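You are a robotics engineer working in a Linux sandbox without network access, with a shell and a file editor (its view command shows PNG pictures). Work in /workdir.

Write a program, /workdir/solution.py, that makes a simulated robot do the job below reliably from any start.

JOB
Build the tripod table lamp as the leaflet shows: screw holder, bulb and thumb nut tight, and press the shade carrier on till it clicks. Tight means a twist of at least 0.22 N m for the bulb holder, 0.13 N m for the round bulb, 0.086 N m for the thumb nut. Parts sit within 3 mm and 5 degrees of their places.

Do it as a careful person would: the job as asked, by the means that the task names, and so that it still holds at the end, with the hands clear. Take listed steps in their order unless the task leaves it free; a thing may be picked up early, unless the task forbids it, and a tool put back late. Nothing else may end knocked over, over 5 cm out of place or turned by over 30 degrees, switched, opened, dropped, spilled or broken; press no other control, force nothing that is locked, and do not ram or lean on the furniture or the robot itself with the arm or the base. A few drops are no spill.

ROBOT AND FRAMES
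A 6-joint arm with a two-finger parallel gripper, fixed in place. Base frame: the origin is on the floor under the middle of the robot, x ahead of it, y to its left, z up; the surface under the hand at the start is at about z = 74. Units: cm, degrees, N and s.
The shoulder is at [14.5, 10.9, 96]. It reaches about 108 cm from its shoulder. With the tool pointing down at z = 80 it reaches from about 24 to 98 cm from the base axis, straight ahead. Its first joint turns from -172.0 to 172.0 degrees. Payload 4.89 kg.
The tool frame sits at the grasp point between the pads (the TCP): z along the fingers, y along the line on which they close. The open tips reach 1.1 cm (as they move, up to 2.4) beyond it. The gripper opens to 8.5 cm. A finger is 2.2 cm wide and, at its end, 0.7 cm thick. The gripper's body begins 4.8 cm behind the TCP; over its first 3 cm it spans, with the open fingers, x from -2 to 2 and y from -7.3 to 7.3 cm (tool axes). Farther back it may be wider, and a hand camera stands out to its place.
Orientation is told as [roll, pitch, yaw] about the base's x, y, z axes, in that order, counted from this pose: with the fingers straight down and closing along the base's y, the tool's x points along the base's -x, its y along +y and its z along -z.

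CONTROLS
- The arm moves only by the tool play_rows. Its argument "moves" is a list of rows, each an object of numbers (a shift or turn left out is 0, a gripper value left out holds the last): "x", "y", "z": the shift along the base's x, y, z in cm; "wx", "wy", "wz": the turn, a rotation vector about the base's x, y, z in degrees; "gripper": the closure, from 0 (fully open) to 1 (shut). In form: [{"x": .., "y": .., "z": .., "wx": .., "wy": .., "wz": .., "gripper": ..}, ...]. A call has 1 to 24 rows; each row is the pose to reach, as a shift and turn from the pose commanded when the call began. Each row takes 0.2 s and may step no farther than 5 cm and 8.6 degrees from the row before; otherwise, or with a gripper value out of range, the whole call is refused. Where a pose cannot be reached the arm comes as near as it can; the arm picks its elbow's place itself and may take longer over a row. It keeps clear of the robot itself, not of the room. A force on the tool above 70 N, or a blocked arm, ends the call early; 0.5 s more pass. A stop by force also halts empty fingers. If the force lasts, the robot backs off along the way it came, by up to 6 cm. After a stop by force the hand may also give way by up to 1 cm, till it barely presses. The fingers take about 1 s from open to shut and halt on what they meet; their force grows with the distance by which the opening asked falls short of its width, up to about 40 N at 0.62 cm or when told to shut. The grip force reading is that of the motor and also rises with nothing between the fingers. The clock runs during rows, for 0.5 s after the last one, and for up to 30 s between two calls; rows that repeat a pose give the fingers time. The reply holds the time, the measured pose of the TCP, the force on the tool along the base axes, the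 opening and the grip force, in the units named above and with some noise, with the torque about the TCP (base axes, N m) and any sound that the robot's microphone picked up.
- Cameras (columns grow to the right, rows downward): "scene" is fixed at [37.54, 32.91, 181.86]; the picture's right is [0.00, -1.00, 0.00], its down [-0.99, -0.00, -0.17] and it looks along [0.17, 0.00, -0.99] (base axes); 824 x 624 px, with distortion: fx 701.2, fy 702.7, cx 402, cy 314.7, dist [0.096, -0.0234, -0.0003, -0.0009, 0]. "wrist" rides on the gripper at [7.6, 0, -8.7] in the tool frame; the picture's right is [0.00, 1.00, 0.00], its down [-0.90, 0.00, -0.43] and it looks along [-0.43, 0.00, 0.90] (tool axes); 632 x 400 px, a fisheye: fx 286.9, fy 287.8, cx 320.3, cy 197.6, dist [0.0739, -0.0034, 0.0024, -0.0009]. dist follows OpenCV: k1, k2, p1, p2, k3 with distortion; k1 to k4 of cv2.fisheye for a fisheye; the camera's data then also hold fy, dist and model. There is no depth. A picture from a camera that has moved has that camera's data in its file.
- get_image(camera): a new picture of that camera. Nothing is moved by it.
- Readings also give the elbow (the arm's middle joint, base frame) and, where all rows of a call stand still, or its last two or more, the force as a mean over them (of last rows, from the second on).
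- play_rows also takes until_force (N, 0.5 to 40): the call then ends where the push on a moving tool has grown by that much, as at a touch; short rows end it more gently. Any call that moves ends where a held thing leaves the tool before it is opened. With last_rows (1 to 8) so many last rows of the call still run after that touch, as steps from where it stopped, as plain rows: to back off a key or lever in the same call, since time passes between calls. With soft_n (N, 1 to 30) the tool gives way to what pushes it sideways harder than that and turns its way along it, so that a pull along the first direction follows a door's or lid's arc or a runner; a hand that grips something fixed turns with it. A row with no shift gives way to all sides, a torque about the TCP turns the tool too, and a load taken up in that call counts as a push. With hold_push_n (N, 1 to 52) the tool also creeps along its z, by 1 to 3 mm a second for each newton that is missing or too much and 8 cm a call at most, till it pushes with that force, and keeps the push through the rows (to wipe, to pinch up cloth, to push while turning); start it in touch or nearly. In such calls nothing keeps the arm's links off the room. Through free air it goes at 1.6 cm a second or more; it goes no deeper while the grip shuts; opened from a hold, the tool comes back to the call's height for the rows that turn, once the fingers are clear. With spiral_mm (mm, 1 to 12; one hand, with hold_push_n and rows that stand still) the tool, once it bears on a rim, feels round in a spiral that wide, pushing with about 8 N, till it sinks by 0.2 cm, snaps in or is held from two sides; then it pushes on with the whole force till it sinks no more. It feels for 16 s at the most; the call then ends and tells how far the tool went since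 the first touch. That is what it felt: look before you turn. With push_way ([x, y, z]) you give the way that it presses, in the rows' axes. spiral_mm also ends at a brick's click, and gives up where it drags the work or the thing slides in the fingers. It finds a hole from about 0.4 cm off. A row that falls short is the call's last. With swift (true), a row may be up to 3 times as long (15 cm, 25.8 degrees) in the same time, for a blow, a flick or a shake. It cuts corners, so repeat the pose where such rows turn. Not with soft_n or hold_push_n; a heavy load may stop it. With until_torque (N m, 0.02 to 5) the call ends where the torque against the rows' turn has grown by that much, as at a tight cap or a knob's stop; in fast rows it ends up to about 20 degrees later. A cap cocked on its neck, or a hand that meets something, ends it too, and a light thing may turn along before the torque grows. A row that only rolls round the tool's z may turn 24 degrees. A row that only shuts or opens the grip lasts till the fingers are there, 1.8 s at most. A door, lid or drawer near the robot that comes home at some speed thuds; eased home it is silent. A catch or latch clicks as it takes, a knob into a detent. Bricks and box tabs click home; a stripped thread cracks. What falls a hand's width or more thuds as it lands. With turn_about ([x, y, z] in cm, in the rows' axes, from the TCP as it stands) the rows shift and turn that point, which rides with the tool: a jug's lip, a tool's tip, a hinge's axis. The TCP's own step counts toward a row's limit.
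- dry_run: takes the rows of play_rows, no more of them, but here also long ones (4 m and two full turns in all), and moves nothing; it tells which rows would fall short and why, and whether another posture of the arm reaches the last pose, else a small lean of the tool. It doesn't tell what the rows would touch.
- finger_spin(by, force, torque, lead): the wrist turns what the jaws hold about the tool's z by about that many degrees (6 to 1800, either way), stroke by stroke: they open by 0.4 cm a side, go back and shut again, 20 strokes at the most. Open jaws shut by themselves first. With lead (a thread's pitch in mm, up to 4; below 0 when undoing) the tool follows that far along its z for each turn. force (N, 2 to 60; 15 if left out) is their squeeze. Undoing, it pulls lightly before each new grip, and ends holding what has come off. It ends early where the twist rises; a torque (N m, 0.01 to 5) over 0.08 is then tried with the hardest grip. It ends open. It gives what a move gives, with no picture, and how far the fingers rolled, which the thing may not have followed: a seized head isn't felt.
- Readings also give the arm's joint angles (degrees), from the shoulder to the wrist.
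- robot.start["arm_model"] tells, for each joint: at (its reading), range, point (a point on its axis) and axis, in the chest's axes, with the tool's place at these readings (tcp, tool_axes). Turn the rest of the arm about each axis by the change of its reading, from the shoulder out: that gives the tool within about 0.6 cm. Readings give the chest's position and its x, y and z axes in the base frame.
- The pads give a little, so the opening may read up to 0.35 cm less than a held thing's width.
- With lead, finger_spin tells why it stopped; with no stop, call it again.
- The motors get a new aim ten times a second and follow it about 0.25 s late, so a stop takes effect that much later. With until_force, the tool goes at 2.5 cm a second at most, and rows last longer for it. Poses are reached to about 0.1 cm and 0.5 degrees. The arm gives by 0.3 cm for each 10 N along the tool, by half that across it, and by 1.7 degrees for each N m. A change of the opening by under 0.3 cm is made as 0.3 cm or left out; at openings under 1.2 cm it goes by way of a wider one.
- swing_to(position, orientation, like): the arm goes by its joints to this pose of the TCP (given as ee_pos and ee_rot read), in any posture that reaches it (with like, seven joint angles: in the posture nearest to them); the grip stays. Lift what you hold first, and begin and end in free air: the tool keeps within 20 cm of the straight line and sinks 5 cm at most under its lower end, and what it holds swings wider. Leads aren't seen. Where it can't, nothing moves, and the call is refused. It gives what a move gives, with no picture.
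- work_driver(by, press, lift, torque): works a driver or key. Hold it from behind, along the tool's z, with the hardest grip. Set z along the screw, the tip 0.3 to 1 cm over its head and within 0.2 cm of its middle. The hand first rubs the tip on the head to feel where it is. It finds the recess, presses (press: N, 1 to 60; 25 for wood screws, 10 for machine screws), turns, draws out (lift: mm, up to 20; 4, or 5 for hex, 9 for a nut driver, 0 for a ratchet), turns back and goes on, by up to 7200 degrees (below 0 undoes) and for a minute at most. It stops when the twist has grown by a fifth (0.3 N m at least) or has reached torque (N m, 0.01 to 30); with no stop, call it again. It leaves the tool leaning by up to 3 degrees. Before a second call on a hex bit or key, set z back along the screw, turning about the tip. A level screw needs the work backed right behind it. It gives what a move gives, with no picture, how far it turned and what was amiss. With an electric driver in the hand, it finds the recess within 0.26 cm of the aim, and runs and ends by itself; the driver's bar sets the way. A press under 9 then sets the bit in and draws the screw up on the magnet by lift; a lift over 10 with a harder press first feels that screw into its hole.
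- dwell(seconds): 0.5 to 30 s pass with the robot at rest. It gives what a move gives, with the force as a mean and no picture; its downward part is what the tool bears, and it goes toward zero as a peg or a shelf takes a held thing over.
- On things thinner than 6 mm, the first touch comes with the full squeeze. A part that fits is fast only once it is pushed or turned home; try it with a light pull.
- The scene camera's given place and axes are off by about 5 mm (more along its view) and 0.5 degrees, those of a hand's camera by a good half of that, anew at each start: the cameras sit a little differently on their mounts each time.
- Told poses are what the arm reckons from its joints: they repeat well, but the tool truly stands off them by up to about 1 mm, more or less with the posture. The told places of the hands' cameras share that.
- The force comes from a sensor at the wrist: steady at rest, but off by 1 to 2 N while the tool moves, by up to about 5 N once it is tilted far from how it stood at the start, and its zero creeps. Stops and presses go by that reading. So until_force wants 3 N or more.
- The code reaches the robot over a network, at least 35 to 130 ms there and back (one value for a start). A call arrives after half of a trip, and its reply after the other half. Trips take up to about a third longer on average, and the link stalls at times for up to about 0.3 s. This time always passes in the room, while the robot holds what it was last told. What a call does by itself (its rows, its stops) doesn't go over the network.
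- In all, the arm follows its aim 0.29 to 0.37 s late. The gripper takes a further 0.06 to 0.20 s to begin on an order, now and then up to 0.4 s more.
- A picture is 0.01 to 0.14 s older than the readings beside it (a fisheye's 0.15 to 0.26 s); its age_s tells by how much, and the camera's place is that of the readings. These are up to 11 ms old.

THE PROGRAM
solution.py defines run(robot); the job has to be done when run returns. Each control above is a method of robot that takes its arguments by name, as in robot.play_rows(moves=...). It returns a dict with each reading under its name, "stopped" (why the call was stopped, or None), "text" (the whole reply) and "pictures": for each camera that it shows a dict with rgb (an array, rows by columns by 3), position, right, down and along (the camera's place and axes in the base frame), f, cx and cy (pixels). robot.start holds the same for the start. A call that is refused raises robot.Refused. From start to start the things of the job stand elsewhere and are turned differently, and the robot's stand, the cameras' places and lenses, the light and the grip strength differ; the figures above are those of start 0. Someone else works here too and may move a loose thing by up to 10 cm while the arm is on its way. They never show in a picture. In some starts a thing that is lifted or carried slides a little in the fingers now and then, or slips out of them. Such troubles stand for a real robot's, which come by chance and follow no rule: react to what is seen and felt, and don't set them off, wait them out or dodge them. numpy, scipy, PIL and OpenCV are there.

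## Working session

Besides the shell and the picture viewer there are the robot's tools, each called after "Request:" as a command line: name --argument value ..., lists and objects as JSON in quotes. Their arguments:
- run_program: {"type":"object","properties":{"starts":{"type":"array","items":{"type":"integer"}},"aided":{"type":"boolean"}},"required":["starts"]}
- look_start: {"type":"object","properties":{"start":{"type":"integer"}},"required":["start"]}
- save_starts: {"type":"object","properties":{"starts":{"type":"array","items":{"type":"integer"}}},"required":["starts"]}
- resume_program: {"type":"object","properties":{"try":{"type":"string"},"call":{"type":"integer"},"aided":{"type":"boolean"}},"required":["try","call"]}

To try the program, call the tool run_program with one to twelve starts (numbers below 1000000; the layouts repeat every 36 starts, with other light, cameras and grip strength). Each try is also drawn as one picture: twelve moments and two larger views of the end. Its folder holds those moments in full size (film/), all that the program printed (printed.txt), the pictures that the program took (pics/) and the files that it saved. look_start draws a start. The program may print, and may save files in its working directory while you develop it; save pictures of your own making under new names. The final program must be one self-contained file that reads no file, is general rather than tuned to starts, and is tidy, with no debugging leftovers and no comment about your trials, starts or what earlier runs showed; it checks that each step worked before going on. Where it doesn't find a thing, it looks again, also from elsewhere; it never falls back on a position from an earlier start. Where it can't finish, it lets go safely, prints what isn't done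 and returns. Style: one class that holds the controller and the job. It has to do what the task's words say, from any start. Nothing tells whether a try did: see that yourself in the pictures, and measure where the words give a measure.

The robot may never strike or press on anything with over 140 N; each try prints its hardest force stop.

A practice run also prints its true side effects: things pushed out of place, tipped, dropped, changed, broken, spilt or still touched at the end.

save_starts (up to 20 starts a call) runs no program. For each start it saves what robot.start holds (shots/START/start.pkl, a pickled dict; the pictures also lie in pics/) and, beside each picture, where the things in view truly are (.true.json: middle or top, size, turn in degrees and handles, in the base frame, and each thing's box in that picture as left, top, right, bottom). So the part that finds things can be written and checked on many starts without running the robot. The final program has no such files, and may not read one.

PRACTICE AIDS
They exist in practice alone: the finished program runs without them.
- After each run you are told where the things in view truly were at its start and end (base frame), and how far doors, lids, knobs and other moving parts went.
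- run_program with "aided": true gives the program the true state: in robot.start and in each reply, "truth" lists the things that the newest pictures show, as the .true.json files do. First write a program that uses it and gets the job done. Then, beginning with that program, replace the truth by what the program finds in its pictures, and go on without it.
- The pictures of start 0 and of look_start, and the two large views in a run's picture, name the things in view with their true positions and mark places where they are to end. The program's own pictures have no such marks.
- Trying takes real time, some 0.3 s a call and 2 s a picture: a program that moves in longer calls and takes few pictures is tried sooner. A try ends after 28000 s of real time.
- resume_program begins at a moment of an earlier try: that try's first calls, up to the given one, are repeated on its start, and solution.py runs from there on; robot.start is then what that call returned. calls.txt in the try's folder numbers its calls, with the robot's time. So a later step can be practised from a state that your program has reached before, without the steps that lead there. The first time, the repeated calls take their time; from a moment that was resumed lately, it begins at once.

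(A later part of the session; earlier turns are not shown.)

```bash
cd /workdir && sed -n 1,480p src/f_job.py
```

```text
# ---------------------------------------------------------------- the controller and the job

TABLE_LEVEL = 74.0
KIT = {"foot": 1, "shade": 1, "leg": 3, "hub": 1, "holder": 1, "stand": 1, "bulb": 1, "carrier": 1, "nut": 1}
STACK = ("hub", "holder", "bulb", "carrier", "shade", "nut")
ROW_KEYS = ("x", "y", "z", "wx", "wy", "wz")
BARE, SCANT, AMPLE = 0.15, 0.35, 1.5
FOOT_ERRORS = ((0, 0, 0), (0.5, 0, 6), (-0.5, 0, -6), (0, 0.5, 0), (0, -0.5, 0))


class LampBuilder:
    """Drives the arm and builds the lamp. A step that fails raises RuntimeError and is tried again."""

    def __init__(self, robot):
        self.robot = robot
        self.arm = arm_layout(robot.start)
        self.level = TABLE_LEVEL
        self.mount, self.calibrated, self.colour = frame(), False, None
        self.field = self.table = None
        self.things, self.built, self.barred, self.fallen = [], [], [], set()
        self.held = self.hold = self.doubted = None
        self.surveys = 0
        self.read(robot.start)

    # ------------------------------------------------------------ moving

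    def read(self, reply):
        self.reply = reply
        self.tool = frame(Rotation.from_euler("xyz", reply["ee_rot"], degrees=True).as_matrix() @ TOOL_DOWN, reply["ee_pos"])
        self.joints = np.delete(reply["joint angles"], 2)
        self.gap = reply["finger_gap"]
        if self.held:
            self.put(self.held, self.tool @ inverse(self.hold["pose"]))

    def check_hold(self):
        if self.held and (self.gap < self.hold["empty"] or "left the tool" in (self.reply["stopped"] or "")):
            thing, self.held = self.held, None
            self.lose(thing, "slipped out of the fingers")

    def follow(self, poses, **options):
        """Plays tool poses in turn. Returns False if a touch that was asked for ended the move."""
        poses = [pose for a, b in zip([self.tool] + poses, poses) for pose in straight(a, b, 4.5)]
        for first in range(0, len(poses), 23):
            batch = poses[first:first + 23]
            rows = [dict(zip(ROW_KEYS, map(float, difference(self.tool, pose)))) for pose in batch]
            self.read(self.robot.play_rows(moves=rows + rows[-1:], **options))
            self.check_hold()
            if "blocked" in (self.reply["stopped"] or ""):
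                self.barred.append(self.tool)
            elif self.reply["stopped"] and options:
                return False
            if self.reply["stopped"] or not alike(self.tool, batch[-1], 1.2, 4):
                raise RuntimeError(f"a move ended short ({self.reply['stopped'] or 'out of reach'})")
        return True

    def line(self, goal, step=2.0, **options):
        return self.follow(straight(self.tool, goal, step), **options)

    def settle(self, goal):
        """Goes to a near pose and corrects what is left over."""
        for _ in range(3):
            self.line(goal, 1.0)
            if alike(self.tool, goal, 0.04, 0.35):
                break

    def set_gap(self, gap):
        self.read(self.robot.play_rows(moves=[dict(gripper=float(np.clip(1 - gap / 8.5, 0, 1)))] * 2))

    def pause(self):
        self.read(self.robot.dwell(seconds=0.5))
        self.check_hold()

    def go(self, goal):
        path = self.route(goal)
        if path is None:
            raise RuntimeError("no free way for the arm")
        self.follow(path)

    # ------------------------------------------------------------ planning

    def all(self, kind):
        return [thing for thing in self.things if thing["kind"] == kind]

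    def one(self, kind):
        """A part of this kind, a loose one if there is any."""
        found = sorted(self.all(kind), key=self.is_built)
        if not found:
            raise RuntimeError(f"the {kind} wasn't found")
        return found[0]

    def is_built(self, thing):
        return any(thing is other for other in self.built)

    def others(self, *left_out):
        return [thing for thing in self.things if not any(thing is other for other in left_out)]

    def clearance(self, spheres, things):
        """Least distance of spheres from the room's obstacles and from these parts."""
        points, radii = spheres[:, :3], spheres[:, 3]
        least = 3.0
        if self.field is not None:
            cells = (points - [*AREA[0], self.level]).T
            least = min(least, (ndimage.map_coordinates(self.field, cells, order=1, mode="nearest") - radii).min())
        for thing in things:
            least = min(least, (part_distance(thing, points, radii + least) - radii).min())
        return least

    def room_at(self, joints, gap, things, load=None, floor=0.1):
        """Clearance of the whole arm; below zero also if it comes too near itself, or nearer to the table than `floor`."""
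        if joints is None:
            return -np.inf
        spheres, leeway = robot_spheres(self.arm, joints, gap, load)
        leeway = min(leeway, (spheres[:, 2] - spheres[:, 3]).min() - self.level - floor)
        return min(leeway if leeway < 0 else np.inf, self.clearance(spheres, things))

    def room(self, stations, things, floor=0.1):
        """Least clearance over tool poses, each with its opening."""
        joints = [arm_joints(self.arm, tool) for tool, _ in stations]
        barred = any(alike(stations[0][0], tool, 1.0, 14) for tool in self.barred)
        least = -np.inf if barred or any(q is None for q in joints) else np.inf
        for q, (_, gap) in zip(joints, stations):
            if least > 0:
                least = min(least, self.room_at(q, gap, things, floor=floor))
        return least

    def load(self):
        return placed_spheres(part(self.held["kind"], inverse(self.hold["pose"]))) if self.held else None

    def waypoints(self, goal):
        """Poses by which a move may go: over and behind its two ends, and high over the table between them."""
        for end in (self.tool, goal):
            outward = heading(bearing(end[:3, 3] - self.arm["base"]))
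            aside = np.cross(Z, outward)
            yield from (backed(end, 7), shifted(end, 5 * Z))
            for height, shift in itertools.product((12, 21.5, 28, 35, 42), (0 * Z, -9 * outward, -18 * outward, 7 * outward,
                                                                           10 * aside, -10 * aside)):
                if self.level + height > end[2, 3] - 6:
                    yield shifted(end, shift + Z * max(self.level + height - end[2, 3], 0))
        first, last = (bearing(end[:3, 3] - self.arm["base"]) for end in (self.tool, goal))
        for azimuth, radius, height in itertools.product(np.linspace(first, last, 3), (40, 52, 66), (34, 45)):
            yield self.lookout(azimuth, radius, 0, height)

    def route(self, goal):
        """Tool poses that lead to a goal over everything in the way, or None."""
        things, load = self.others(self.held), self.load()
        nodes = [self.joints] + [arm_joints(self.arm, pose) for pose in (goal, *self.waypoints(goal))]
        if nodes[1] is None:
            return None
        nodes = np.array([q for q in nodes if q is not None])
        spots = np.array([arm_chain(self.arm, q)[0][:3, 3] for q in nodes])

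        @remembered
        def room(q):
            return self.room_at(q, self.gap, things, load, 1.0)

        def surcharge(a, b):
            """Nothing for ample room all the way, much for scant room; near a tight end less is asked."""
            charge = 0
            for q in joint_steps(nodes[a], nodes[b])[::-1]:
                ranges = np.linalg.norm(spots[:2] - arm_chain(self.arm, q)[0][:3, 3], axis=1)
                ends = np.array([room(nodes[0]), room(nodes[1])])
                if room(q) < min(0.5, *(ends - 0.2 + (0.04 + np.clip(-0.15 * ends, 0, 0.25)) * ranges)):
                    return np.inf
                charge = max(charge, 100 * (min(AMPLE, *(ends + 0.12 * ranges)) - room(q)))
            return charge

        lengths = joint_distance(nodes, nodes[:, None]) + 12
        high = spots[:, 2] > self.level + (11 if self.held else 21)
        lengths[(cdist(spots[:, :2], spots[:, :2]) > 11) & ~np.outer(high, high)] = np.inf
        path = cheapest_path(lengths, surcharge)
        if path is None:
            return None
        steps = [q for a, b in zip(path, path[1:]) for q in joint_steps(nodes[a], nodes[b])]
        return thinned(self.tool, [arm_chain(self.arm, q)[0] for q in steps[:-1]] + [goal])

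    def pick_room(self, thing, hold, things, floor=0.1):
        tool = thing["pose"] @ hold["pose"]
        room = self.room([(tool, hold["opening"]), (tool, hold["width"]), (backed(tool, 3), hold["opening"]),
                          (backed(tool, 6), hold["opening"]), (shifted(tool, 4 * Z), hold["width"])], things, floor)
        for gap in (hold["opening"], hold["width"] + 0.7) if room > 0 else ():
            hand = hand_spheres(round(gap, 1))
            if (shape_distance(SHAPES[thing["kind"]], apply(hold["pose"], hand[:, :3])) - hand[:, 3]).min() < 0.05:
                return -np.inf
        return room

    def plan(self, thing, holds, goals=(), lift=0, things=None, least=SCANT):
        """The best pair of a hold and one of the goals, as (hold, goal's index), or None."""
        things = [other for other in (self.things if things is None else things) if other is not thing]

        @remembered
        def strain(tool):
            joints = arm_joints(self.arm, tool) if tool[2, 2] < 0.1 else None
            return np.inf if joints is None else (joints[5] / 250) ** 2 + max(30 - joints[2], 0) / 30

        @remembered
        def pick_room(i):
            return self.pick_room(thing, holds[i], things)

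        @remembered
        def place_room(tool, over, width):
            return self.room([(tool, width + 0.8), (over, width), (backed(tool, 3), width + 0.8),
                              (backed(tool, 7), width + 0.8)], things)

        options = []
        for i, hold in enumerate(holds):
            cost = hold["cost"] + strain(thing["pose"] @ hold["pose"])
            if cost < np.inf:
                options += [(cost + strain(goal @ hold["pose"]), i, j) for j, goal in enumerate(goals)] or [(cost, i, None)]
        best, choice = -np.inf, None
        for cost, i, j in sorted(options, key=lambda option: option[0]):
            if 2 * AMPLE - cost <= best:
                break
            room = min(AMPLE, pick_room(i))
            if room > least and room + AMPLE - cost > best:
                there = AMPLE if j is None else min(AMPLE, place_room(
                    goals[j] @ holds[i]["pose"], above(thing["kind"], goals[j], holds[i], lift), holds[i]["width"]))
                if there > least and room + there - cost > best:
                    best, choice = room + there - cost, (holds[i], j)
        return choice

    # ------------------------------------------------------------ looking

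    def look(self):
        self.pause()
        view = make_view(self.robot.get_image(camera="wrist")["pictures"]["wrist"], self.tool, self.gap)
        aim(view, self.mount, 0.1 if self.calibrated else 0.8)
        if self.colour is not None:
            develop(view, self.colour)
        return view

    def lookout(self, azimuth, radius, roll, height=36):
        """A tool pose from which the camera overlooks the table."""
        return frame(leaning(azimuth, 6, roll), self.arm["base"] * [1, 1, 0] + heading(azimuth) * radius + Z * (self.level + height))

    def tour(self, poses):
        """Pictures from those of the poses that the arm can safely reach."""
        views = []
        for pose in poses:
            clear = self.room_at(arm_joints(self.arm, pose), self.gap, self.others(self.held), self.load()) > AMPLE
            path = self.route(pose) if clear else None
            if path:
                self.follow(path)
                if not self.held and self.gap < 8 and self.room_at(self.joints, 8.5, self.things) > AMPLE:
                    self.set_gap(8.5)
                views.append(self.look())
                if self.held:
                    blot(views[-1], views[-1]["mask"], placed_spheres(self.held))
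        return views

    def chart(self, views, guessed=()):
        heights, self.table = obstacle_heights(views, [*self.others(self.held), *guessed], self.level, self.arm["base"])
        self.field = distance_field(heights)

    def survey(self):
        """Looks over the table from near the robot and from farther out, finds the parts and charts the rest."""
        shift = (0, 6, -5, 3)[self.surveys % 4]
        self.surveys += 1
        views = self.tour([self.lookout(azimuth - abs(shift), 46, 4 * shift) for azimuth in (70, 45, 20, -5)])
        if self.colour is None and views:
            self.colour = table_colour(views, self.level)
            for view in views:
                develop(view, self.colour)
            self.chart(views)
        views += self.tour([self.lookout(azimuth + shift, 62 + shift, 80 * (-1) ** i, 34 + 4 * bool(self.built))
                            for i, azimuth in enumerate(range(-10, 101, 12))])
        if len(views) < 3:
            raise RuntimeError("too few places to look from")
        if not self.calibrated:
            self.find_camera(views)
            self.chart(views)
            views += self.calibrate(views)
        self.find_parts(views)
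        self.chart(views)

    def find_camera(self, views):
        """A first correction of the camera's mount from how the foot shows; finds the tall parts with it."""
        results = []
        for foot in proposals("foot", colour_slices(views, self.level), self.level, 4):
            for view in views:
                aim(view, self.mount, 0.8)
            near = best_views(foot, views, 10)
            if len(near) > 2:
                face_sockets(foot, near)
                change = adjust([foot], near, *resting_slack(foot), (1.5, 1.2, 0.8, 0.5, 0.3, 0.2), (), MOUNT_SLACK)
                results.append((score([foot], near), change, foot))
        merit, change, foot = max(results, key=lambda result: result[0], default=(0, None, None))
        if merit < SEEN:
            raise RuntimeError("the foot wasn't found")
        self.mount = self.mount @ change
        for view in views:
            aim(view, self.mount, 0.4)
        self.things = [foot] + detect("shade", 1, views, colour_slices(views, self.level), self.level, [foot])

    def close_views(self, spot, ranges, ways):
        """Pictures of a spot with the hand rolled, tilted and turned aside in these ways, each from as near as is safe."""
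        azimuth, views = bearing(spot - self.arm["base"]), []
        for roll, tilt, side in ways:
            rot = leaning(azimuth + side, tilt, roll)
            poses = [frame(rot, spot - rot @ (CAMERA_PLACE + unit([-0.25, 0, 0.97]) * far)) for far in ranges]
            views += self.tour([pose for pose in poses if self.room([(pose, self.gap)], self.others(self.held)) > 2.5][:1])
        return views

    def calibrate(self, views):
        """Corrects the camera's mount from close views of the foot, and returns those."""
        foot = self.one("foot")
        close = self.close_views(foot["pose"][:3, 3] + 4 * Z, (22, 26, 30, 35), (
            (-100, 15, 0), (-60, 30, -35), (0, 25, 0), (0, -8, 0), (60, 30, 35), (100, 15, 0), (155, 50, 0)))
        change = adjust([foot], close + best_views(foot, views, 6), *resting_slack(foot, level=0.06),
                        (0.6, 0.4, 0.3, 0.2, 0.15, 0.12), self.things, MOUNT_SLACK)
        shares = [agreement(foot, view, self.things) for view in close]
        if len(close) < 3 or any(share < SEEN and count > 30 for share, count in shares):
            raise RuntimeError("the foot isn't where it was seen")
        self.mount, self.calibrated = self.mount @ change, True
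        for view in views + close:
            aim(view, self.mount)
        return close

    def find_parts(self, views):
        """Checks the known parts against new views and searches for those that are missing."""
        loose = [thing for thing in self.others(self.held, *self.built) if thing["kind"] != "foot"]
        slices = functools.lru_cache(maxsize=None)(lambda: colour_slices(views, self.level))
        for foot in self.all("foot"):
            moved_away = not self.refit(foot, best_views(foot, views, 5))
            if moved_away:
                found = detect("foot", 1, views, slices(), self.level, [])
                if not found:
                    raise RuntimeError("the foot wasn't found again")
                self.put(foot, frame(foot["pose"][:3, :3], found[0]["pose"][:3, 3]))
            if moved_away or len(self.built) <= KIT["leg"]:
                self.find_turn(foot, best_views(foot, views, 4), 0.4)
        gone = [thing for thing in loose if thing.get("lost") or not self.refit(thing, best_views(thing, views, 5))]
        self.things = self.others(*gone)
        for kind, count in KIT.items():
            missing = count - sum(thing is not self.doubted for thing in self.all(kind))
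            found = detect(kind, missing, views, slices(), self.level, self.others(self.held)) if missing else []
            if kind not in self.fallen:
                self.things, missing, found = self.things + found, missing - len(found), []
            if missing:
                self.chart(views, found)
                self.search(found + suspects(kind, views, slices(), self.level, self.others(self.held) + found), missing, views)
            if len(self.all(kind)) > count:
                self.things = self.others(self.doubted)
                self.built = [thing for thing in self.built if thing is not self.doubted]
        self.doubted = None

    def search(self, guesses, missing, views):
        """Looks from close by at the places where missing parts may lie, any way up."""
        for guess in guesses:
            if missing:
                self.things.append(guess)
                try:
                    close = self.close_views(centre(guess), (21, 25, 30), ((-90, 10, 0), (0, 5, 0), (90, 10, 0), (150, 45, 0)))
                finally:
                    self.things.pop()
                merit, thing = identify(guess, close + best_views(guess, views, max(4 - len(close), 0)),
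                                        self.others(self.held), self.level)
                if merit > FOUND:
                    self.things.append(thing)
                    missing -= 1

    def lose(self, thing, trouble):
        """Gives up the step; a loose part will be searched for anew."""
        if thing["kind"] != "foot" and not self.is_built(thing):
            thing["lost"] = True
            self.fallen.add(thing["kind"])
        raise RuntimeError(f"the {thing['kind']} {trouble}")

    def group(self, thing):
        """A thing and what moves with it: the foot carries all that is built."""
        return [thing] + self.built * (thing["kind"] == "foot")

    def put(self, thing, pose):
        """Notes a thing's new pose."""
        change = pose @ inverse(thing["pose"])
        for member in self.group(thing):
            member["pose"] = change @ member["pose"]
        thing["pose"] = pose

    def refit(self, thing, views, freedom=None, least=SEEN):
        """Measures anew where a thing is; False if the views don't show it there."""
        start, group = thing["pose"], self.group(thing)
        if not freedom and thing["kind"] == "foot":
            freedom = start, (0.4, 0.4, 0.08, 0, 0, 10 * (len(self.built) < KIT["leg"]))
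        adjust(group, views, *(freedom or resting_slack(thing, 0.5)), (0.5, 0.35, 0.25, 0.15, 0.12), self.things)
        if any(score(members, views, self.things) > least for members in ([thing], group)):
            return True
        self.put(thing, start)
        return False

    def find_turn(self, thing, views, shift):
        """Measures anew a thing with three legs or spokes that may have turned by any angle."""
        start, trials = thing["pose"], []
        for yaw in range(-56, 60, 8):
            self.put(thing, start @ frame(turn(Z, yaw)))
            if self.refit(thing, views, (thing["pose"], (shift, shift, 0.08, 0, 0, 8))):
                own, whole = (score(members, views, self.things) for members in ([thing], self.group(thing)))
                trials.append((own + 0.15 * whole - abs(yaw) / 4000, thing["pose"]))
        self.put(thing, max(trials, key=lambda trial: trial[0], default=(0, start))[1])
        return bool(trials)

    def pads(self):
        """The frame between the pads about which a held part can pivot."""
        return self.tool @ frame(pos=Z * (finger_reach(self.gap) - 0.8))

    def measure_hold(self, view):
        """Measures how the held part sits in the fingers, also if it has slid there."""
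        thing, others, pads = self.held, self.others(self.held), self.pads()
        lean, trials = 1.0 if thing["kind"] in ("leg", "bulb", "carrier") else 0.15, []
        for x, z, tilt in [(0, 0, 0), *itertools.product((0, -0.5, 0.5), (0, 0.5), (0, -8, 8))]:
            trial = part(thing["kind"], pads @ twist((x, 0, z, 0, tilt, 0)) @ inverse(pads) @ thing["pose"])
            slack = (0.4, 0.05, 0.3, 0.5, 6, 0.5) if trials else (0.1, 0.05, 0.04, lean / 2, lean, 0.4)
            adjust([trial], [view], pads, slack, (0.35, 0.25, 0.15, 0.12), others)
            trials.append((agreement(trial, view, others)[0] + 0.1 * (not trials), trial["pose"]))
            if trials[0][0] > 0.75:
                break
        merit, pose = max(trials, key=lambda trial: trial[0])
        if merit > SEEN:
            thing["pose"], self.hold["pose"] = pose, inverse(pose) @ self.tool

    def measure_tip(self, view, rise):
        """Measures the hold once more, now that a touch has shown the part's lower end to be higher by `rise`."""
        thing = self.held
        sight = tip(thing) - view["pose"][:3, 3]
        beyond = rise - np.clip(rise, -0.06, 0.06)
        thing["pose"] = shifted(thing["pose"], sight * [1, 1, 0] * beyond / sight[2] + rise * Z)
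        lean = 1.0 if thing["kind"] == "bulb" else 0.15
        adjust([thing], [view], frame(turn(Z, bearing(self.tool[:3, 1]) - 90), tip(thing)),
               (0.08, 0.06, 0.02, lean / 2, 3 * lean, lean), (0.25, 0.15, 0.12), self.others(thing))
        self.hold["pose"] = inverse(thing["pose"]) @ self.tool

    # ------------------------------------------------------------ handling

    def approach(self, thing, hold):
        """Looks at a part from close by and brings the open fingers round it."""
        if abs(self.gap - hold["opening"]) > 0.3:
            self.set_gap(hold["opening"])
        self.go(backed(thing["pose"] @ hold["pose"], 6))
        if not self.refit(self.one("foot") if self.is_built(thing) else thing, [self.look()]):
            self.lose(thing, "isn't where it was")
        tool = thing["pose"] @ hold["pose"]
        if self.pick_room(thing, hold, self.others(*self.group(thing)), -0.05) < 0.1:
            raise RuntimeError(f"the {thing['kind']} doesn't lie as it seemed")
        self.line(backed(tool, 3))
        if not self.line(tool, 0.4, until_force=6):
            self.barred.append(tool)
            self.line(backed(tool, 6))
            self.lose(thing, "couldn't be reached, as the fingers met something")
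        self.settle(tool)

    def grip(self, thing, width):
        """Shuts the fingers, gently on the bulb, and checks that the part is between them."""
        self.set_gap(width - 0.55 if thing["kind"] == "bulb" else 0)
        if not max(width - 0.4, 0.08) < self.gap < width + 0.3:
            self.let_go(width + 1.3)
            self.lose(thing, "isn't between the fingers")

    def pick(self, thing, hold, lift=4.0):
        self.approach(thing, hold)
        self.grip(thing, hold["width"])
        offset = (inverse(self.tool) @ thing["pose"] @ hold["pose"])[:3, 3] * [1, 0, 1]
        empty = self.gap - 0.25 if thing["kind"] == "bulb" else self.gap / 2
        self.held, self.hold = thing, dict(hold, pose=hold["pose"] @ frame(pos=-offset), empty=empty, rest=thing["pose"])
        self.line(shifted(self.tool, lift * Z), 1.0)

    def let_go(self, gap, back=6.0):
        self.held = None
        self.set_gap(gap)
        self.line(backed(self.tool, back), 1.0)

    def set_down(self, goal):
        """Puts the held part on the table."""
        thing = self.held
        self.go(shifted(goal @ self.hold["pose"], 4 * Z))
        self.measure_hold(self.look())
        tool = goal @ self.hold["pose"]
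        self.line(shifted(tool, 2 * Z), 1.0)
        self.feel(tool[:3, 3] - self.tool[:3, 3] - 0.4 * Z)
        self.let_go(self.hold["width"] + 1.2)
        thing["pose"], thing["askew"] = goal, False
        if not self.refit(thing, [self.look()]):
```

```bash
cd /workdir && sed -n 481,960p src/f_job.py
```

```text
            self.lose(thing, "didn't stay where it was put")

    def put_back(self):
        """Returns what the hand holds to where it was taken from."""
        if self.held:
            self.set_down(self.hold["rest"])

    def spots(self, start, radius, things, reach=(40, 78)):
        """Places on the table with so much free room round them, nearest to `start` first."""
        cells = grid(1.0, self.level + 1)[::2, ::2][ndimage.distance_transform_edt(self.table)[::2, ::2] > radius]
        ranges = np.linalg.norm((cells - self.arm["base"])[:, :2], axis=1)
        cells = cells[(ranges > reach[0]) & (ranges < reach[1])].astype(float)
        for thing in things:
            cells = cells[distances_to(thing, cells) > radius + 0.5]
        return cells[np.argsort(np.linalg.norm((cells - start)[:, :2], axis=1))] * [1, 1, 0] + Z * start[2]

    def next_goals(self, thing):
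        """Where a final hold has to take a part that can't be fitted as it lies, and how high over that it comes."""
        if thing["kind"] == "bulb" and lies(thing):
            return [self.one("stand")["pose"] @ pose for pose in seat_poses("bulb", STAND_SEAT)], STAND_SEAT.looks[0]
        if upset(thing):
            spot = np.r_[centre(thing)[:2], self.level]
            there = resting(thing["kind"], next_rests(thing)[0][0], bearing(self.arm["base"] - spot), spot)
            return [there["pose"] @ twin for twin in twins(thing["kind"])], 4
        return (), 0

    def places(self, thing, others, shunned):
        """A resting part at free places from which it could be taken with a final hold, near and open ones first."""
        middle, radius = centre(thing), max(part_box(thing["kind"])[1][:2 + lies(thing)])
        spots = [spot for spot in [middle, *self.spots(middle, radius + 2.5, others)[::2]]
                 if all(distances_to(other, spot) > radius + 8 for other in shunned)][:150]
        costs = [np.linalg.norm(spot - middle) / 12 - min(self.clearance(np.r_[spot + 10 * Z, radius + 7][None], []), 0) / 2
                 for spot in spots]
        options = sorted((cost + abs(yaw) / 90, i, yaw)
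                         for i, cost in enumerate(costs) for yaw in (0, 25, -25, 55, -55, 90, -90, 135, -135, 180))
        for _, i, yaw in options:
            there = part(thing["kind"], frame(turn(Z, yaw), spots[i]) @ shifted(thing["pose"], -middle))
            if self.clearance(placed_spheres(there), others) > 1.0 and self.plan(
                    there, grasps(there, True), *self.next_goals(there), others, 0.9):
                yield there["pose"]

    def relay(self, thing, shunned=()):
        """Moves a part to a better place; one that is upset it turns over on the way if it can. False if it can't be moved."""
        kind, others = thing["kind"], self.others(thing)
        ways = [(RESTS[kind] + UPSETS.get(kind, []), False)]
        if upset(thing):
            ways.insert(0, (next_rests(thing), True))
        for rests, turning in ways:
            holds = [hold for hold in grasps(thing, turning) if self.pick_room(thing, hold, others) > BARE]
            as_it_lies = kind in ("bulb", "carrier") and not thing.get("askew")
            places = self.places(thing if as_it_lies else settled(thing, rests, self.level), others, shunned)
            for place in itertools.islice(places, 120 if holds else 0):
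                goals = [place @ twin for twin in twins(kind)] if turning else [place]
                choice = self.plan(thing, holds, goals, 4, least=BARE)
                if choice:
                    self.pick(thing, choice[0])
                    self.set_down(goals[choice[1]])
                    return True
        return False

    def clear_round(self, thing):
        """Moves away another part that keeps the hand from this one."""
        foot = self.one("foot")
        near = sorted(self.others(thing, *self.built), key=lambda other: distances_to(other, centre(thing)))
        for count in (1, 2, 3):
            other, rest = near[count - 1], self.others(thing, *near[:count], *self.built * any(t is foot for t in near[:count]))
            if not any(self.pick_room(thing, hold, rest) > BARE for hold in grasps(thing, False)):
                continue
            if other is foot and len(self.built) <= KIT["leg"]:
                return self.move_foot(lambda pose: distances_to(thing, pose[:3, 3]) > 15, [0])
            if other["kind"] not in ("foot", "stand") and self.relay(other, [thing]):
                return
        self.lose(thing, "can't be reached")

    def make_ready(self, thing):
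        """Sees to it that a part can be taken with a final hold."""
        for _ in range(6):
            if not upset(thing) and self.plan(thing, grasps(thing, True), *self.next_goals(thing)):
                break
            if not self.relay(thing):
                self.clear_round(thing)
        else:
            self.lose(thing, "can't be brought to lie right")
        if thing["kind"] == "bulb" and lies(thing):
            self.release(thing, self.insert(thing, STAND_SEAT))

    def seat_plan(self, thing, seat, things):
        """The hold and the pose on its base for a part among these things, or None."""
        foot, base = (next((t["pose"] for t in things if t["kind"] == kind), None) for kind in ("foot", seat.base))
        if base is None:
            raise RuntimeError(f"the {seat.base} wasn't found")
        taken = [apply(inverse(self.one("foot")["pose"]), leg["pose"][:3, 3]) for leg in self.built]
        poses = seat_poses(thing["kind"], seat, bearing(foot[:3, 0]) - bearing(base[:3, 0]), taken)
        choice = self.plan(thing, grasps(thing, True), [base @ pose for pose in poses], seat.looks[0], things)
        return choice and (choice[0], poses[choice[1]])

    def insert(self, thing, seat):
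        """Takes a part and sets it into or onto its base; returns its place there. The fingers still hold it."""
        choice = self.seat_plan(thing, seat, self.things)
        if not choice:
            raise RuntimeError(f"there is no room to fit the {thing['kind']}")
        base, (hold, pose) = self.one(seat.base), choice
        self.pick(thing, hold)
        if not (self.plant if thing["kind"] == "leg" else self.lower)(base, pose, seat):
            self.line(shifted(self.tool, (seat.looks[0] - seat.entry) * Z), 0.5)
            self.put_back()
            self.lose(thing, "doesn't go on")
        return base["pose"] @ pose

    def lower(self, base, pose, seat):
        """Lowers a round part onto its base, feeling for the hole; False if it stays on the rim."""
        def over(lift, shift=0):
            return shifted(base["pose"] @ pose @ self.hold["pose"], lift * Z + shift)

        def height():
            return self.tool[2, 3] - over(0)[2, 3]

        across = unit(over(0)[:3, 1] * [1, 1, 0])
        self.go(over(seat.looks[0], seat.beside * across))
        for lift in seat.looks:
            self.line(over(lift, seat.beside * across), 0.25, until_force=5)
            self.measure_hold(self.measure_base(base))
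            self.settle(over(lift, seat.beside * across))
        if seat.beside:
            self.feel((seat.entry - 1.2 - height()) * Z)
            rim = self.tool[2, 3]
            self.line(shifted(self.tool, 0.5 * Z))
            view = self.measure_base(base)
            self.measure_tip(view, over(seat.entry)[2, 3] - rim)
        for along, aside in PROBES:
            self.settle(over(height(), along * np.cross(across, Z) + aside * across))
            self.feel(-(height() + 0.7) * Z)
            if 0.15 < height() < seat.entry - 0.15:
                self.feel(-(height() + 0.7) * Z, 9)
            if height() < min(0.45, seat.entry / 2):
                return True
            self.line(shifted(self.tool, (max(seat.entry - height(), 0) + 0.3) * Z), 0.3)
        return False

    def plant(self, foot, pose, seat):
        """Dips a tilted leg's corner into its socket, slides it to the two far walls and stands the leg up there."""
        def over(lift, *shifts):
            _, *ways = leading_corner(foot["pose"] @ pose, self.hold)
            return shifted(above("leg", foot["pose"] @ pose, self.hold, seat.entry + lift), np.dot(shifts, ways))

        def height():
            return self.tool[2, 3] - over(0, 0, 0)[2, 3]

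        self.go(over(seat.looks[0], 0, seat.beside))
        self.measure_hold(self.measure_base(foot))
        self.settle(over(seat.looks[0] - 1, 0, seat.beside))
        self.feel(-seat.looks[0] * Z)
        rim, seen = height(), self.hold["pose"]
        _, ahead, outward = leading_corner(foot["pose"] @ pose, self.hold)
        slides = ((0.05 * Z, 0.9 * outward), (0.02 * Z - 0.05 * outward, 1.3 * ahead - 0.22 * Z), (0.04 * Z, 0.8 * ahead))
        for probe in LEG_PROBES:
            self.line(shifted(self.tool, (rim + 0.4 - height()) * Z), 0.3)
            self.settle(over(rim + 0.4, *probe))
            self.feel(-1.2 * Z)
            if height() < rim - 0.1 and all(self.line(shifted(self.tool, ease)) and self.feel(way, 3) for ease, way in slides):
                self.stand_up(foot["pose"] @ pose)
                self.feel(-1.6 * Z, 8)
                if tip(self.held)[2] < foot["pose"][2, 3] + FOOT_TOP + rim - 0.8 * seat.entry:
                    return True
                self.line(shifted(self.tool, 1.8 * Z), 0.3)
                self.hold["pose"] = seen
        return False

    def stand_up(self, place):
        """Turns the leg upright about its leading corner. If the walls were felt well off where they were seen,
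        the leg has pivoted between the pads by that much."""
        leg, pads = self.held, self.pads()
        corner, ahead, outward = leading_corner(place, self.hold)
        sweep = np.cross(pads[:3, 1], tip(leg) - pads[:3, 3]) * [1, 1, 0]
        off = (corner - 0.08 * ahead - leading_corner(leg["pose"], self.hold)[0]) @ unit(sweep)
        pivot = np.degrees((off - np.clip(off, -0.2, 0.2)) / np.linalg.norm(sweep))
        leg["pose"] = pads @ frame(turn(Y, pivot)) @ inverse(pads) @ leg["pose"]
        self.hold["pose"] = inverse(leg["pose"]) @ self.tool
        shift = leading_corner(leg["pose"], self.hold)[0] - corner + 0.07 * ahead + 0.05 * outward
        self.line(shifted(place @ self.hold["pose"], shift), 0.3)

    def feel(self, way, force=4):
        """Moves the hand slowly till it bears on something, as a second touch confirms; False if it met nothing."""
        goal, idle, last = shifted(self.tool, way), np.array(self.reply["wrist_force"]), None
        while not self.line(goal, 0.08, until_force=force):
            if (idle - self.reply["wrist_force"]) @ unit(way) > 0.6 * force or last is not None and alike(last, self.tool, 0.1, 2):
                return True
            last = self.tool
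        return (idle - self.reply["wrist_force"]) @ unit(way) > 0.6 * force

    def measure_base(self, base):
        """Takes a picture, which it returns, and measures in it where the part is that takes the next one."""
        view, root = self.look(), base if base["kind"] == "stand" else self.one("foot")
        seen = self.refit(root, [view], least=SEEN if base is root else GLIMPSED)
        if base["kind"] == "carrier":
            seen |= self.refit(base, [view], (base["pose"], (0.03, 0.03, 0, 0.6, 0.6, 3)))
        if base["kind"] == "shade":
            seen |= self.refit(base, [view], (base["pose"] @ frame(pos=Z * BOSS_TOP), (0.15, 0.15, 0, 0.7, 0.7, 3)))
        if not seen:
            raise RuntimeError(f"the {base['kind']} isn't where it was")
        return view

    def release(self, thing, place):
        """Opens the fingers, backs off and checks that the part has stayed in its place."""
        self.let_go(self.hold["width"] + (0.8 if thing["kind"] == "leg" else 1.5))
        thing["pose"] = place
        seen = self.refit(thing, [self.look()], (frame(pos=centre(thing)), (0.15, 0.15, 0.05, 1, 1, 2)))
        thing["pose"] = place
        if not seen:
            self.doubted = thing
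            raise RuntimeError(f"the {thing['kind']} doesn't show in its place")

    # ------------------------------------------------------------ the lamp's place

    def lamp_at(self, pose):
        """Copies of the foot and all that is built on it, with the foot at this pose."""
        foot = self.one("foot")
        return [part(thing["kind"], pose @ inverse(foot["pose"]) @ thing["pose"]) for thing in self.group(foot)]

    def move_foot(self, suits, yaws):
        """Sees to it that the foot stands at a pose that `suits` accepts."""
        foot = self.one("foot")
        for tries in itertools.count():
            if suits(foot["pose"]):
                return
            if tries == 3:
                raise RuntimeError("the foot doesn't come to stand right")
            self.carry_foot(*self.foot_move(suits, yaws))

    def foot_move(self, suits, yaws):
        """The least move of the foot to a pose that suits, also if it turns out a little off: hold, pose and lift."""
        foot = self.one("foot")
        start, loose = foot["pose"], self.others(foot, *self.built)
        plate = placed_spheres(foot)[placed_spheres(foot)[:, 2] < self.level + 2]
        ways = [spot - start[:3, 3] for spot in self.spots(start[:3, 3], 10.5, loose, (48, 80))]
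        nudges = [2.5 * heading(azimuth) for azimuth in range(0, 360, 45)]
        ways += [way for way in nudges if self.clearance(plate + np.r_[way, 0], loose) > 0]
        options = []
        for way in [0 * Z, *ways]:
            sweep = np.vstack([plate + np.r_[step, 0] for step in np.linspace(0 * Z, way, 12)[1:]])
            rises = (rise for rise in (0, 2.7, 4.2, 6.2) if not way.any() or self.clearance(sweep + [0, 0, rise, 0], loose) > 0)
            for rise in itertools.islice(rises, 1):
                options += [(np.linalg.norm(way) / 8 + rise / 2 + abs(yaw) / 120, 1.8 + rise,
                             frame(turn(Z, yaw) @ start[:3, :3], start[:3, 3] + way)) for yaw in yaws]
        for errors in (FOOT_ERRORS, FOOT_ERRORS[:1]):
            for _, lift, pose in sorted(options, key=lambda option: option[0]):
                if all(suits(pose @ frame(turn(Z, yaw), (x, y, 0))) for x, y, yaw in errors):
                    holds = [hold for hold in grasps(foot, True)
                             if self.in_reach(shifted(start @ hold["pose"], lift * Z), shifted(pose @ hold["pose"], lift * Z))]
                    choice = self.plan(foot, holds, [pose], lift, loose)
                    if choice:
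                        return choice[0], pose, lift
        raise RuntimeError("there is no good place for the lamp")

    def in_reach(self, start, end):
        """Whether the tool can go straight from one pose to another without a jump of the arm."""
        joints = [arm_joints(self.arm, pose) for pose in [start] + straight(start, end, 3)]
        return all(q is not None for q in joints) and abs(np.diff(joints, axis=0)).max(initial=0) < 30

    def carry_foot(self, hold, pose, lift):
        """Lifts the foot by its rod, just clear of what is in the way, and sets it down at a pose."""
        foot = self.one("foot")
        try:
            self.pick(foot, hold, lift)
            self.line(shifted(pose @ self.hold["pose"], lift * Z), 1.5)
        finally:
            if self.held is foot:
                self.feel((pose[2, 3] - foot["pose"][2, 3] - 1.0) * Z, 11)
                self.let_go(hold["opening"])
            self.put(foot, frame(turn(Z, bearing(foot["pose"][:3, 0])), [*foot["pose"][:2, 3], pose[2, 3]]))
        views = [self.look(), *self.close_views(centre(foot), (22, 26, 30), ((0, 25, 0),))]
        if not self.find_turn(foot, views, 0.4):
            raise RuntimeError("the foot isn't where it was put")

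    def site_suits(self, pose):
        """Whether all remaining parts can be fetched and fitted with the foot at this pose."""
        spot = pose[:3, 3]
        if not 50 < np.linalg.norm((spot - self.arm["base"])[:2]) < 77:
            return False
        if self.clearance(np.array([[*(spot + Z * height), 10.5] for height in (20, 27, 34)]), []) < AMPLE:
            return False
        things, stages = self.others(self.one("foot"), *self.built) + self.lamp_at(pose), []
        for thing in map(self.one, STACK):
            if not self.is_built(thing):
                seat = SEATS[thing["kind"]]
                stages.append((thing, seat, things))
                base = next(other["pose"] for other in things if other["kind"] == seat.base)
                fitted = part(thing["kind"], base @ seat_poses(thing["kind"], seat)[0] @ frame(pos=-seat.travel * Z))
                things = [fitted if other is thing else other for other in things]
        return all(self.seat_plan(*stage) for stage in reversed(stages))

    # ------------------------------------------------------------ the steps

    def fit_leg(self, number):
        if len(self.built) >= number:
            return
        legs = [leg for leg in self.all("leg") if not self.is_built(leg)]
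        if not legs:
            raise RuntimeError("a leg wasn't found")
        leg = max(legs, key=lambda leg: (bool(leg.get("askew")), bool(self.plan(leg, grasps(leg, True)))))
        self.make_ready(leg)
        loose = self.others(self.one("foot"), *self.built)
        self.move_foot(lambda pose: self.seat_plan(leg, SEATS["leg"], loose + self.lamp_at(pose)), range(-160, 180, 20))
        place = self.insert(leg, SEATS["leg"])
        self.built.append(leg)
        self.release(leg, place)

    def choose_site(self):
        for kind in STACK:
            self.make_ready(self.one(kind))
        self.move_foot(self.site_suits, [0])

    def straighten(self, leg):
        """Pinches a standing leg's faces, which sets it upright in its socket, and pushes it home."""
        choice = self.plan(leg, standing_leg_grasps(leg), least=BARE)
        if not choice:
            raise RuntimeError("there is no room to straighten a leg")
        self.approach(leg, choice[0])
        self.grip(leg, choice[0]["width"])
        self.feel(-1.2 * Z, 7)
        self.let_go(2.6, 7)

    def fit(self, kind):
        thing = self.one(kind)
        if not self.is_built(thing):
            self.make_ready(thing)
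            for leg in self.all("leg") if kind == "hub" else ():
                self.straighten(leg)
            place = self.insert(thing, SEATS[kind])
            self.built.append(thing)
            if kind in THREADS:
                self.centre_on(thing, place)
            else:
                self.release(thing, place)
        elif kind in THREADS:
            choice = self.plan(thing, grasps(thing, True))
            if not choice:
                raise RuntimeError(f"there is no room to turn the {kind}")
            self.approach(thing, choice[0])
        if kind in THREADS:
            self.screw(thing)
        elif kind == "carrier":
            self.press(thing)

    def centre_on(self, thing, place):
        """Loosens the grip on a part that has just been set on, and puts the tool on that part's axis."""
        width, low = ROUND_GRIPS[thing["kind"]]
        tool = frame(leaning(bearing(-self.tool[:3, 0]), 0), thing["pose"][:3, 3] + Z * (low + finger_reach(width)))
        self.held, thing["pose"] = None, place
        self.set_gap(width + 1.0)
        self.settle(tool)

    def screw(self, thing):
        """Spins a part down its thread, then tightens it to its twist."""
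        kind = thing["kind"]
        pitch, seat = THREADS[kind][0], SEATS[kind]
        try:
            for _ in range(8):
                self.read(self.robot.finger_spin(by=1800, lead=pitch, torque=0.07, force=15))
                thing["turned"] = thing.get("turned", 0) + self.reply.get("fingers rolled", 0)
                stop = self.reply["stopped"]
                if stop and "twist" not in stop:
                    self.doubted = thing
                    raise RuntimeError(f"the {kind} doesn't screw on ({stop})")
                if stop and thing["turned"] / 360 * pitch / 10 > 0.8 * seat.travel:
                    break
            else:
                raise RuntimeError(f"the {kind} doesn't screw home")
            thing["pose"] = self.one(seat.base)["pose"] @ frame(pos=Z * (seat.height - seat.travel))
            self.tighten(thing)
            if kind == "nut":
                self.line_up(thing)
        finally:
            self.let_go(ROUND_GRIPS[kind][0] + 1.5)

    def twist_felt(self, readings):
        twists = []
        for _ in range(readings):
            self.pause()
            twists.append(self.reply["ft_torque"][2])
        return np.mean(twists)

    def take_turn(self, thing):
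        """Grips a screwed part anew with the wrist wound back and bears down on it; returns the idle twist."""
        width = ROUND_GRIPS[thing["kind"]][0]
        self.set_gap(width + 1.0)
        self.settle(frame(leaning(bearing(-self.tool[:3, 0]) + self.joints[5] + 60, 0), thing["grip"]))
        idle = self.twist_felt(5)
        self.grip(thing, width)
        self.line(shifted(self.tool, -THREADS[thing["kind"]][2] * Z))
        return idle

    def tighten(self, thing):
        """Turns a part in small steps till it bears its twist."""
        kind, thing["grip"] = thing["kind"], self.tool[:3, 3]
        tight = THREADS[kind][1]
        for _ in range(4):
            idle = self.take_turn(thing)
            while self.joints[5] < 60:
                felt = self.reply["ft_torque"][2] - idle
                if felt > tight and self.twist_felt(4) - idle > tight:
                    return
                self.line(self.tool @ frame(turn(Z, 2.5 if felt > 0.6 * tight and kind != "nut" else 5)))
        raise RuntimeError(f"the {kind} doesn't get tight")

    def line_up(self, nut):
        """Turns the tight nut on, which takes shade and carrier along, till the spokes stand between the legs."""
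        shade, foot = self.one("shade"), self.one("foot")
        for _ in range(8):
            if not self.find_turn(shade, [self.look()], 0.15):
                raise RuntimeError("the shade doesn't show")
            way = (bearing(shade["pose"][:3, 0]) - bearing(foot["pose"][:3, 0]) - SEAT_YAWS["shade"][0] + 3) % 120 - 3
            if way < 1.5:
                return
            if self.joints[5] + way > 75:
                self.take_turn(nut)
            way *= 0.85 if way > 10 else 1
            self.follow([self.tool @ frame(turn(Z, yaw)) for yaw in np.linspace(0, way, int(way / 3) + 2)[1:]])
            self.put(shade, shade["pose"] @ frame(turn(Z, -way)))
        raise RuntimeError("the shade doesn't line up with the legs")

    def press(self, carrier):
        """Presses on the carrier's saddle with both finger tips till it clicks."""
        self.set_gap(1.0)
        holds = [grasp(leaning(azimuth, 0), Z * (SADDLE_TOP + 0.3), 1.0) for azimuth in (0, 90, 180, 270)]
        choice = self.plan(carrier, holds)
        if not choice:
            raise RuntimeError("there is no room to press the carrier")
        tool = frame(turn(Z, bearing(carrier["pose"][:3, 0])), apply(carrier["pose"], Z * SADDLE_TOP)) @ shifted(choice[0]["pose"], -Z * SADDLE_TOP)
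        self.go(backed(tool, 5))
        self.line(tool, 0.5, until_force=5)
        idle, clicked = self.reply["wrist_force"][2], False
        while not clicked and self.reply["wrist_force"][2] - idle < 40 and self.tool[2, 3] > tool[2, 3] - 2.5:
            self.line(shifted(self.tool, -0.2 * Z))
            clicked = "snap" in str(self.reply.get("heard"))
        self.line(backed(tool, 5), 1.0)
        if not clicked:
            raise RuntimeError("the carrier doesn't click on")
        height = SEATS["carrier"].height - SEATS["carrier"].travel
        carrier["pose"] = frame(carrier["pose"][:3, :3], apply(self.one("holder")["pose"], height * Z))

    def rise(self):
        """Lifts the hand straight up, as far as there is room."""
        poses = straight(self.tool, shifted(self.tool, max(self.level + 30 - self.tool[2, 3], 0) * Z), 3)
        self.follow(list(itertools.takewhile(
            lambda pose: self.room_at(arm_joints(self.arm, pose), self.gap, self.others(self.held), self.load()) > 0, poses)))

    def attempt(self, step):
        """Runs a step; after a failure it looks over the table again, empties the hand and tries anew."""
        for tries in range(12):
            try:
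                if tries and step != self.survey:
                    self.rise()
                    self.survey()
                    self.put_back()
                step()
                return True
            except (RuntimeError, self.robot.Refused) as trouble:
                print(f"Trouble: {trouble}.")
        return False

    def withdraw(self):
        """Puts down what the hand holds and lifts it clear of the table."""
        self.put_back()
        self.go(self.lookout(bearing(self.tool[:3, 3] - self.arm["base"]), 48, 0, 38))

    def build(self):
        steps = [("finding the parts", self.survey), *((f"leg {n}", functools.partial(self.fit_leg, n)) for n in (1, 2, 3)),
                 ("placing the foot", self.choose_site), *((kind, functools.partial(self.fit, kind)) for kind in STACK)]
        while steps and self.attempt(steps[0][1]):
            steps.pop(0)
        try:
            self.withdraw()
        except (RuntimeError, self.robot.Refused) as trouble:
            print(f"Trouble: {trouble}.")
        print("Not done: " + ", ".join(name for name, _ in steps) + "." if steps else "The lamp is built.")


def run(robot):
    LampBuilder(robot).build()
```

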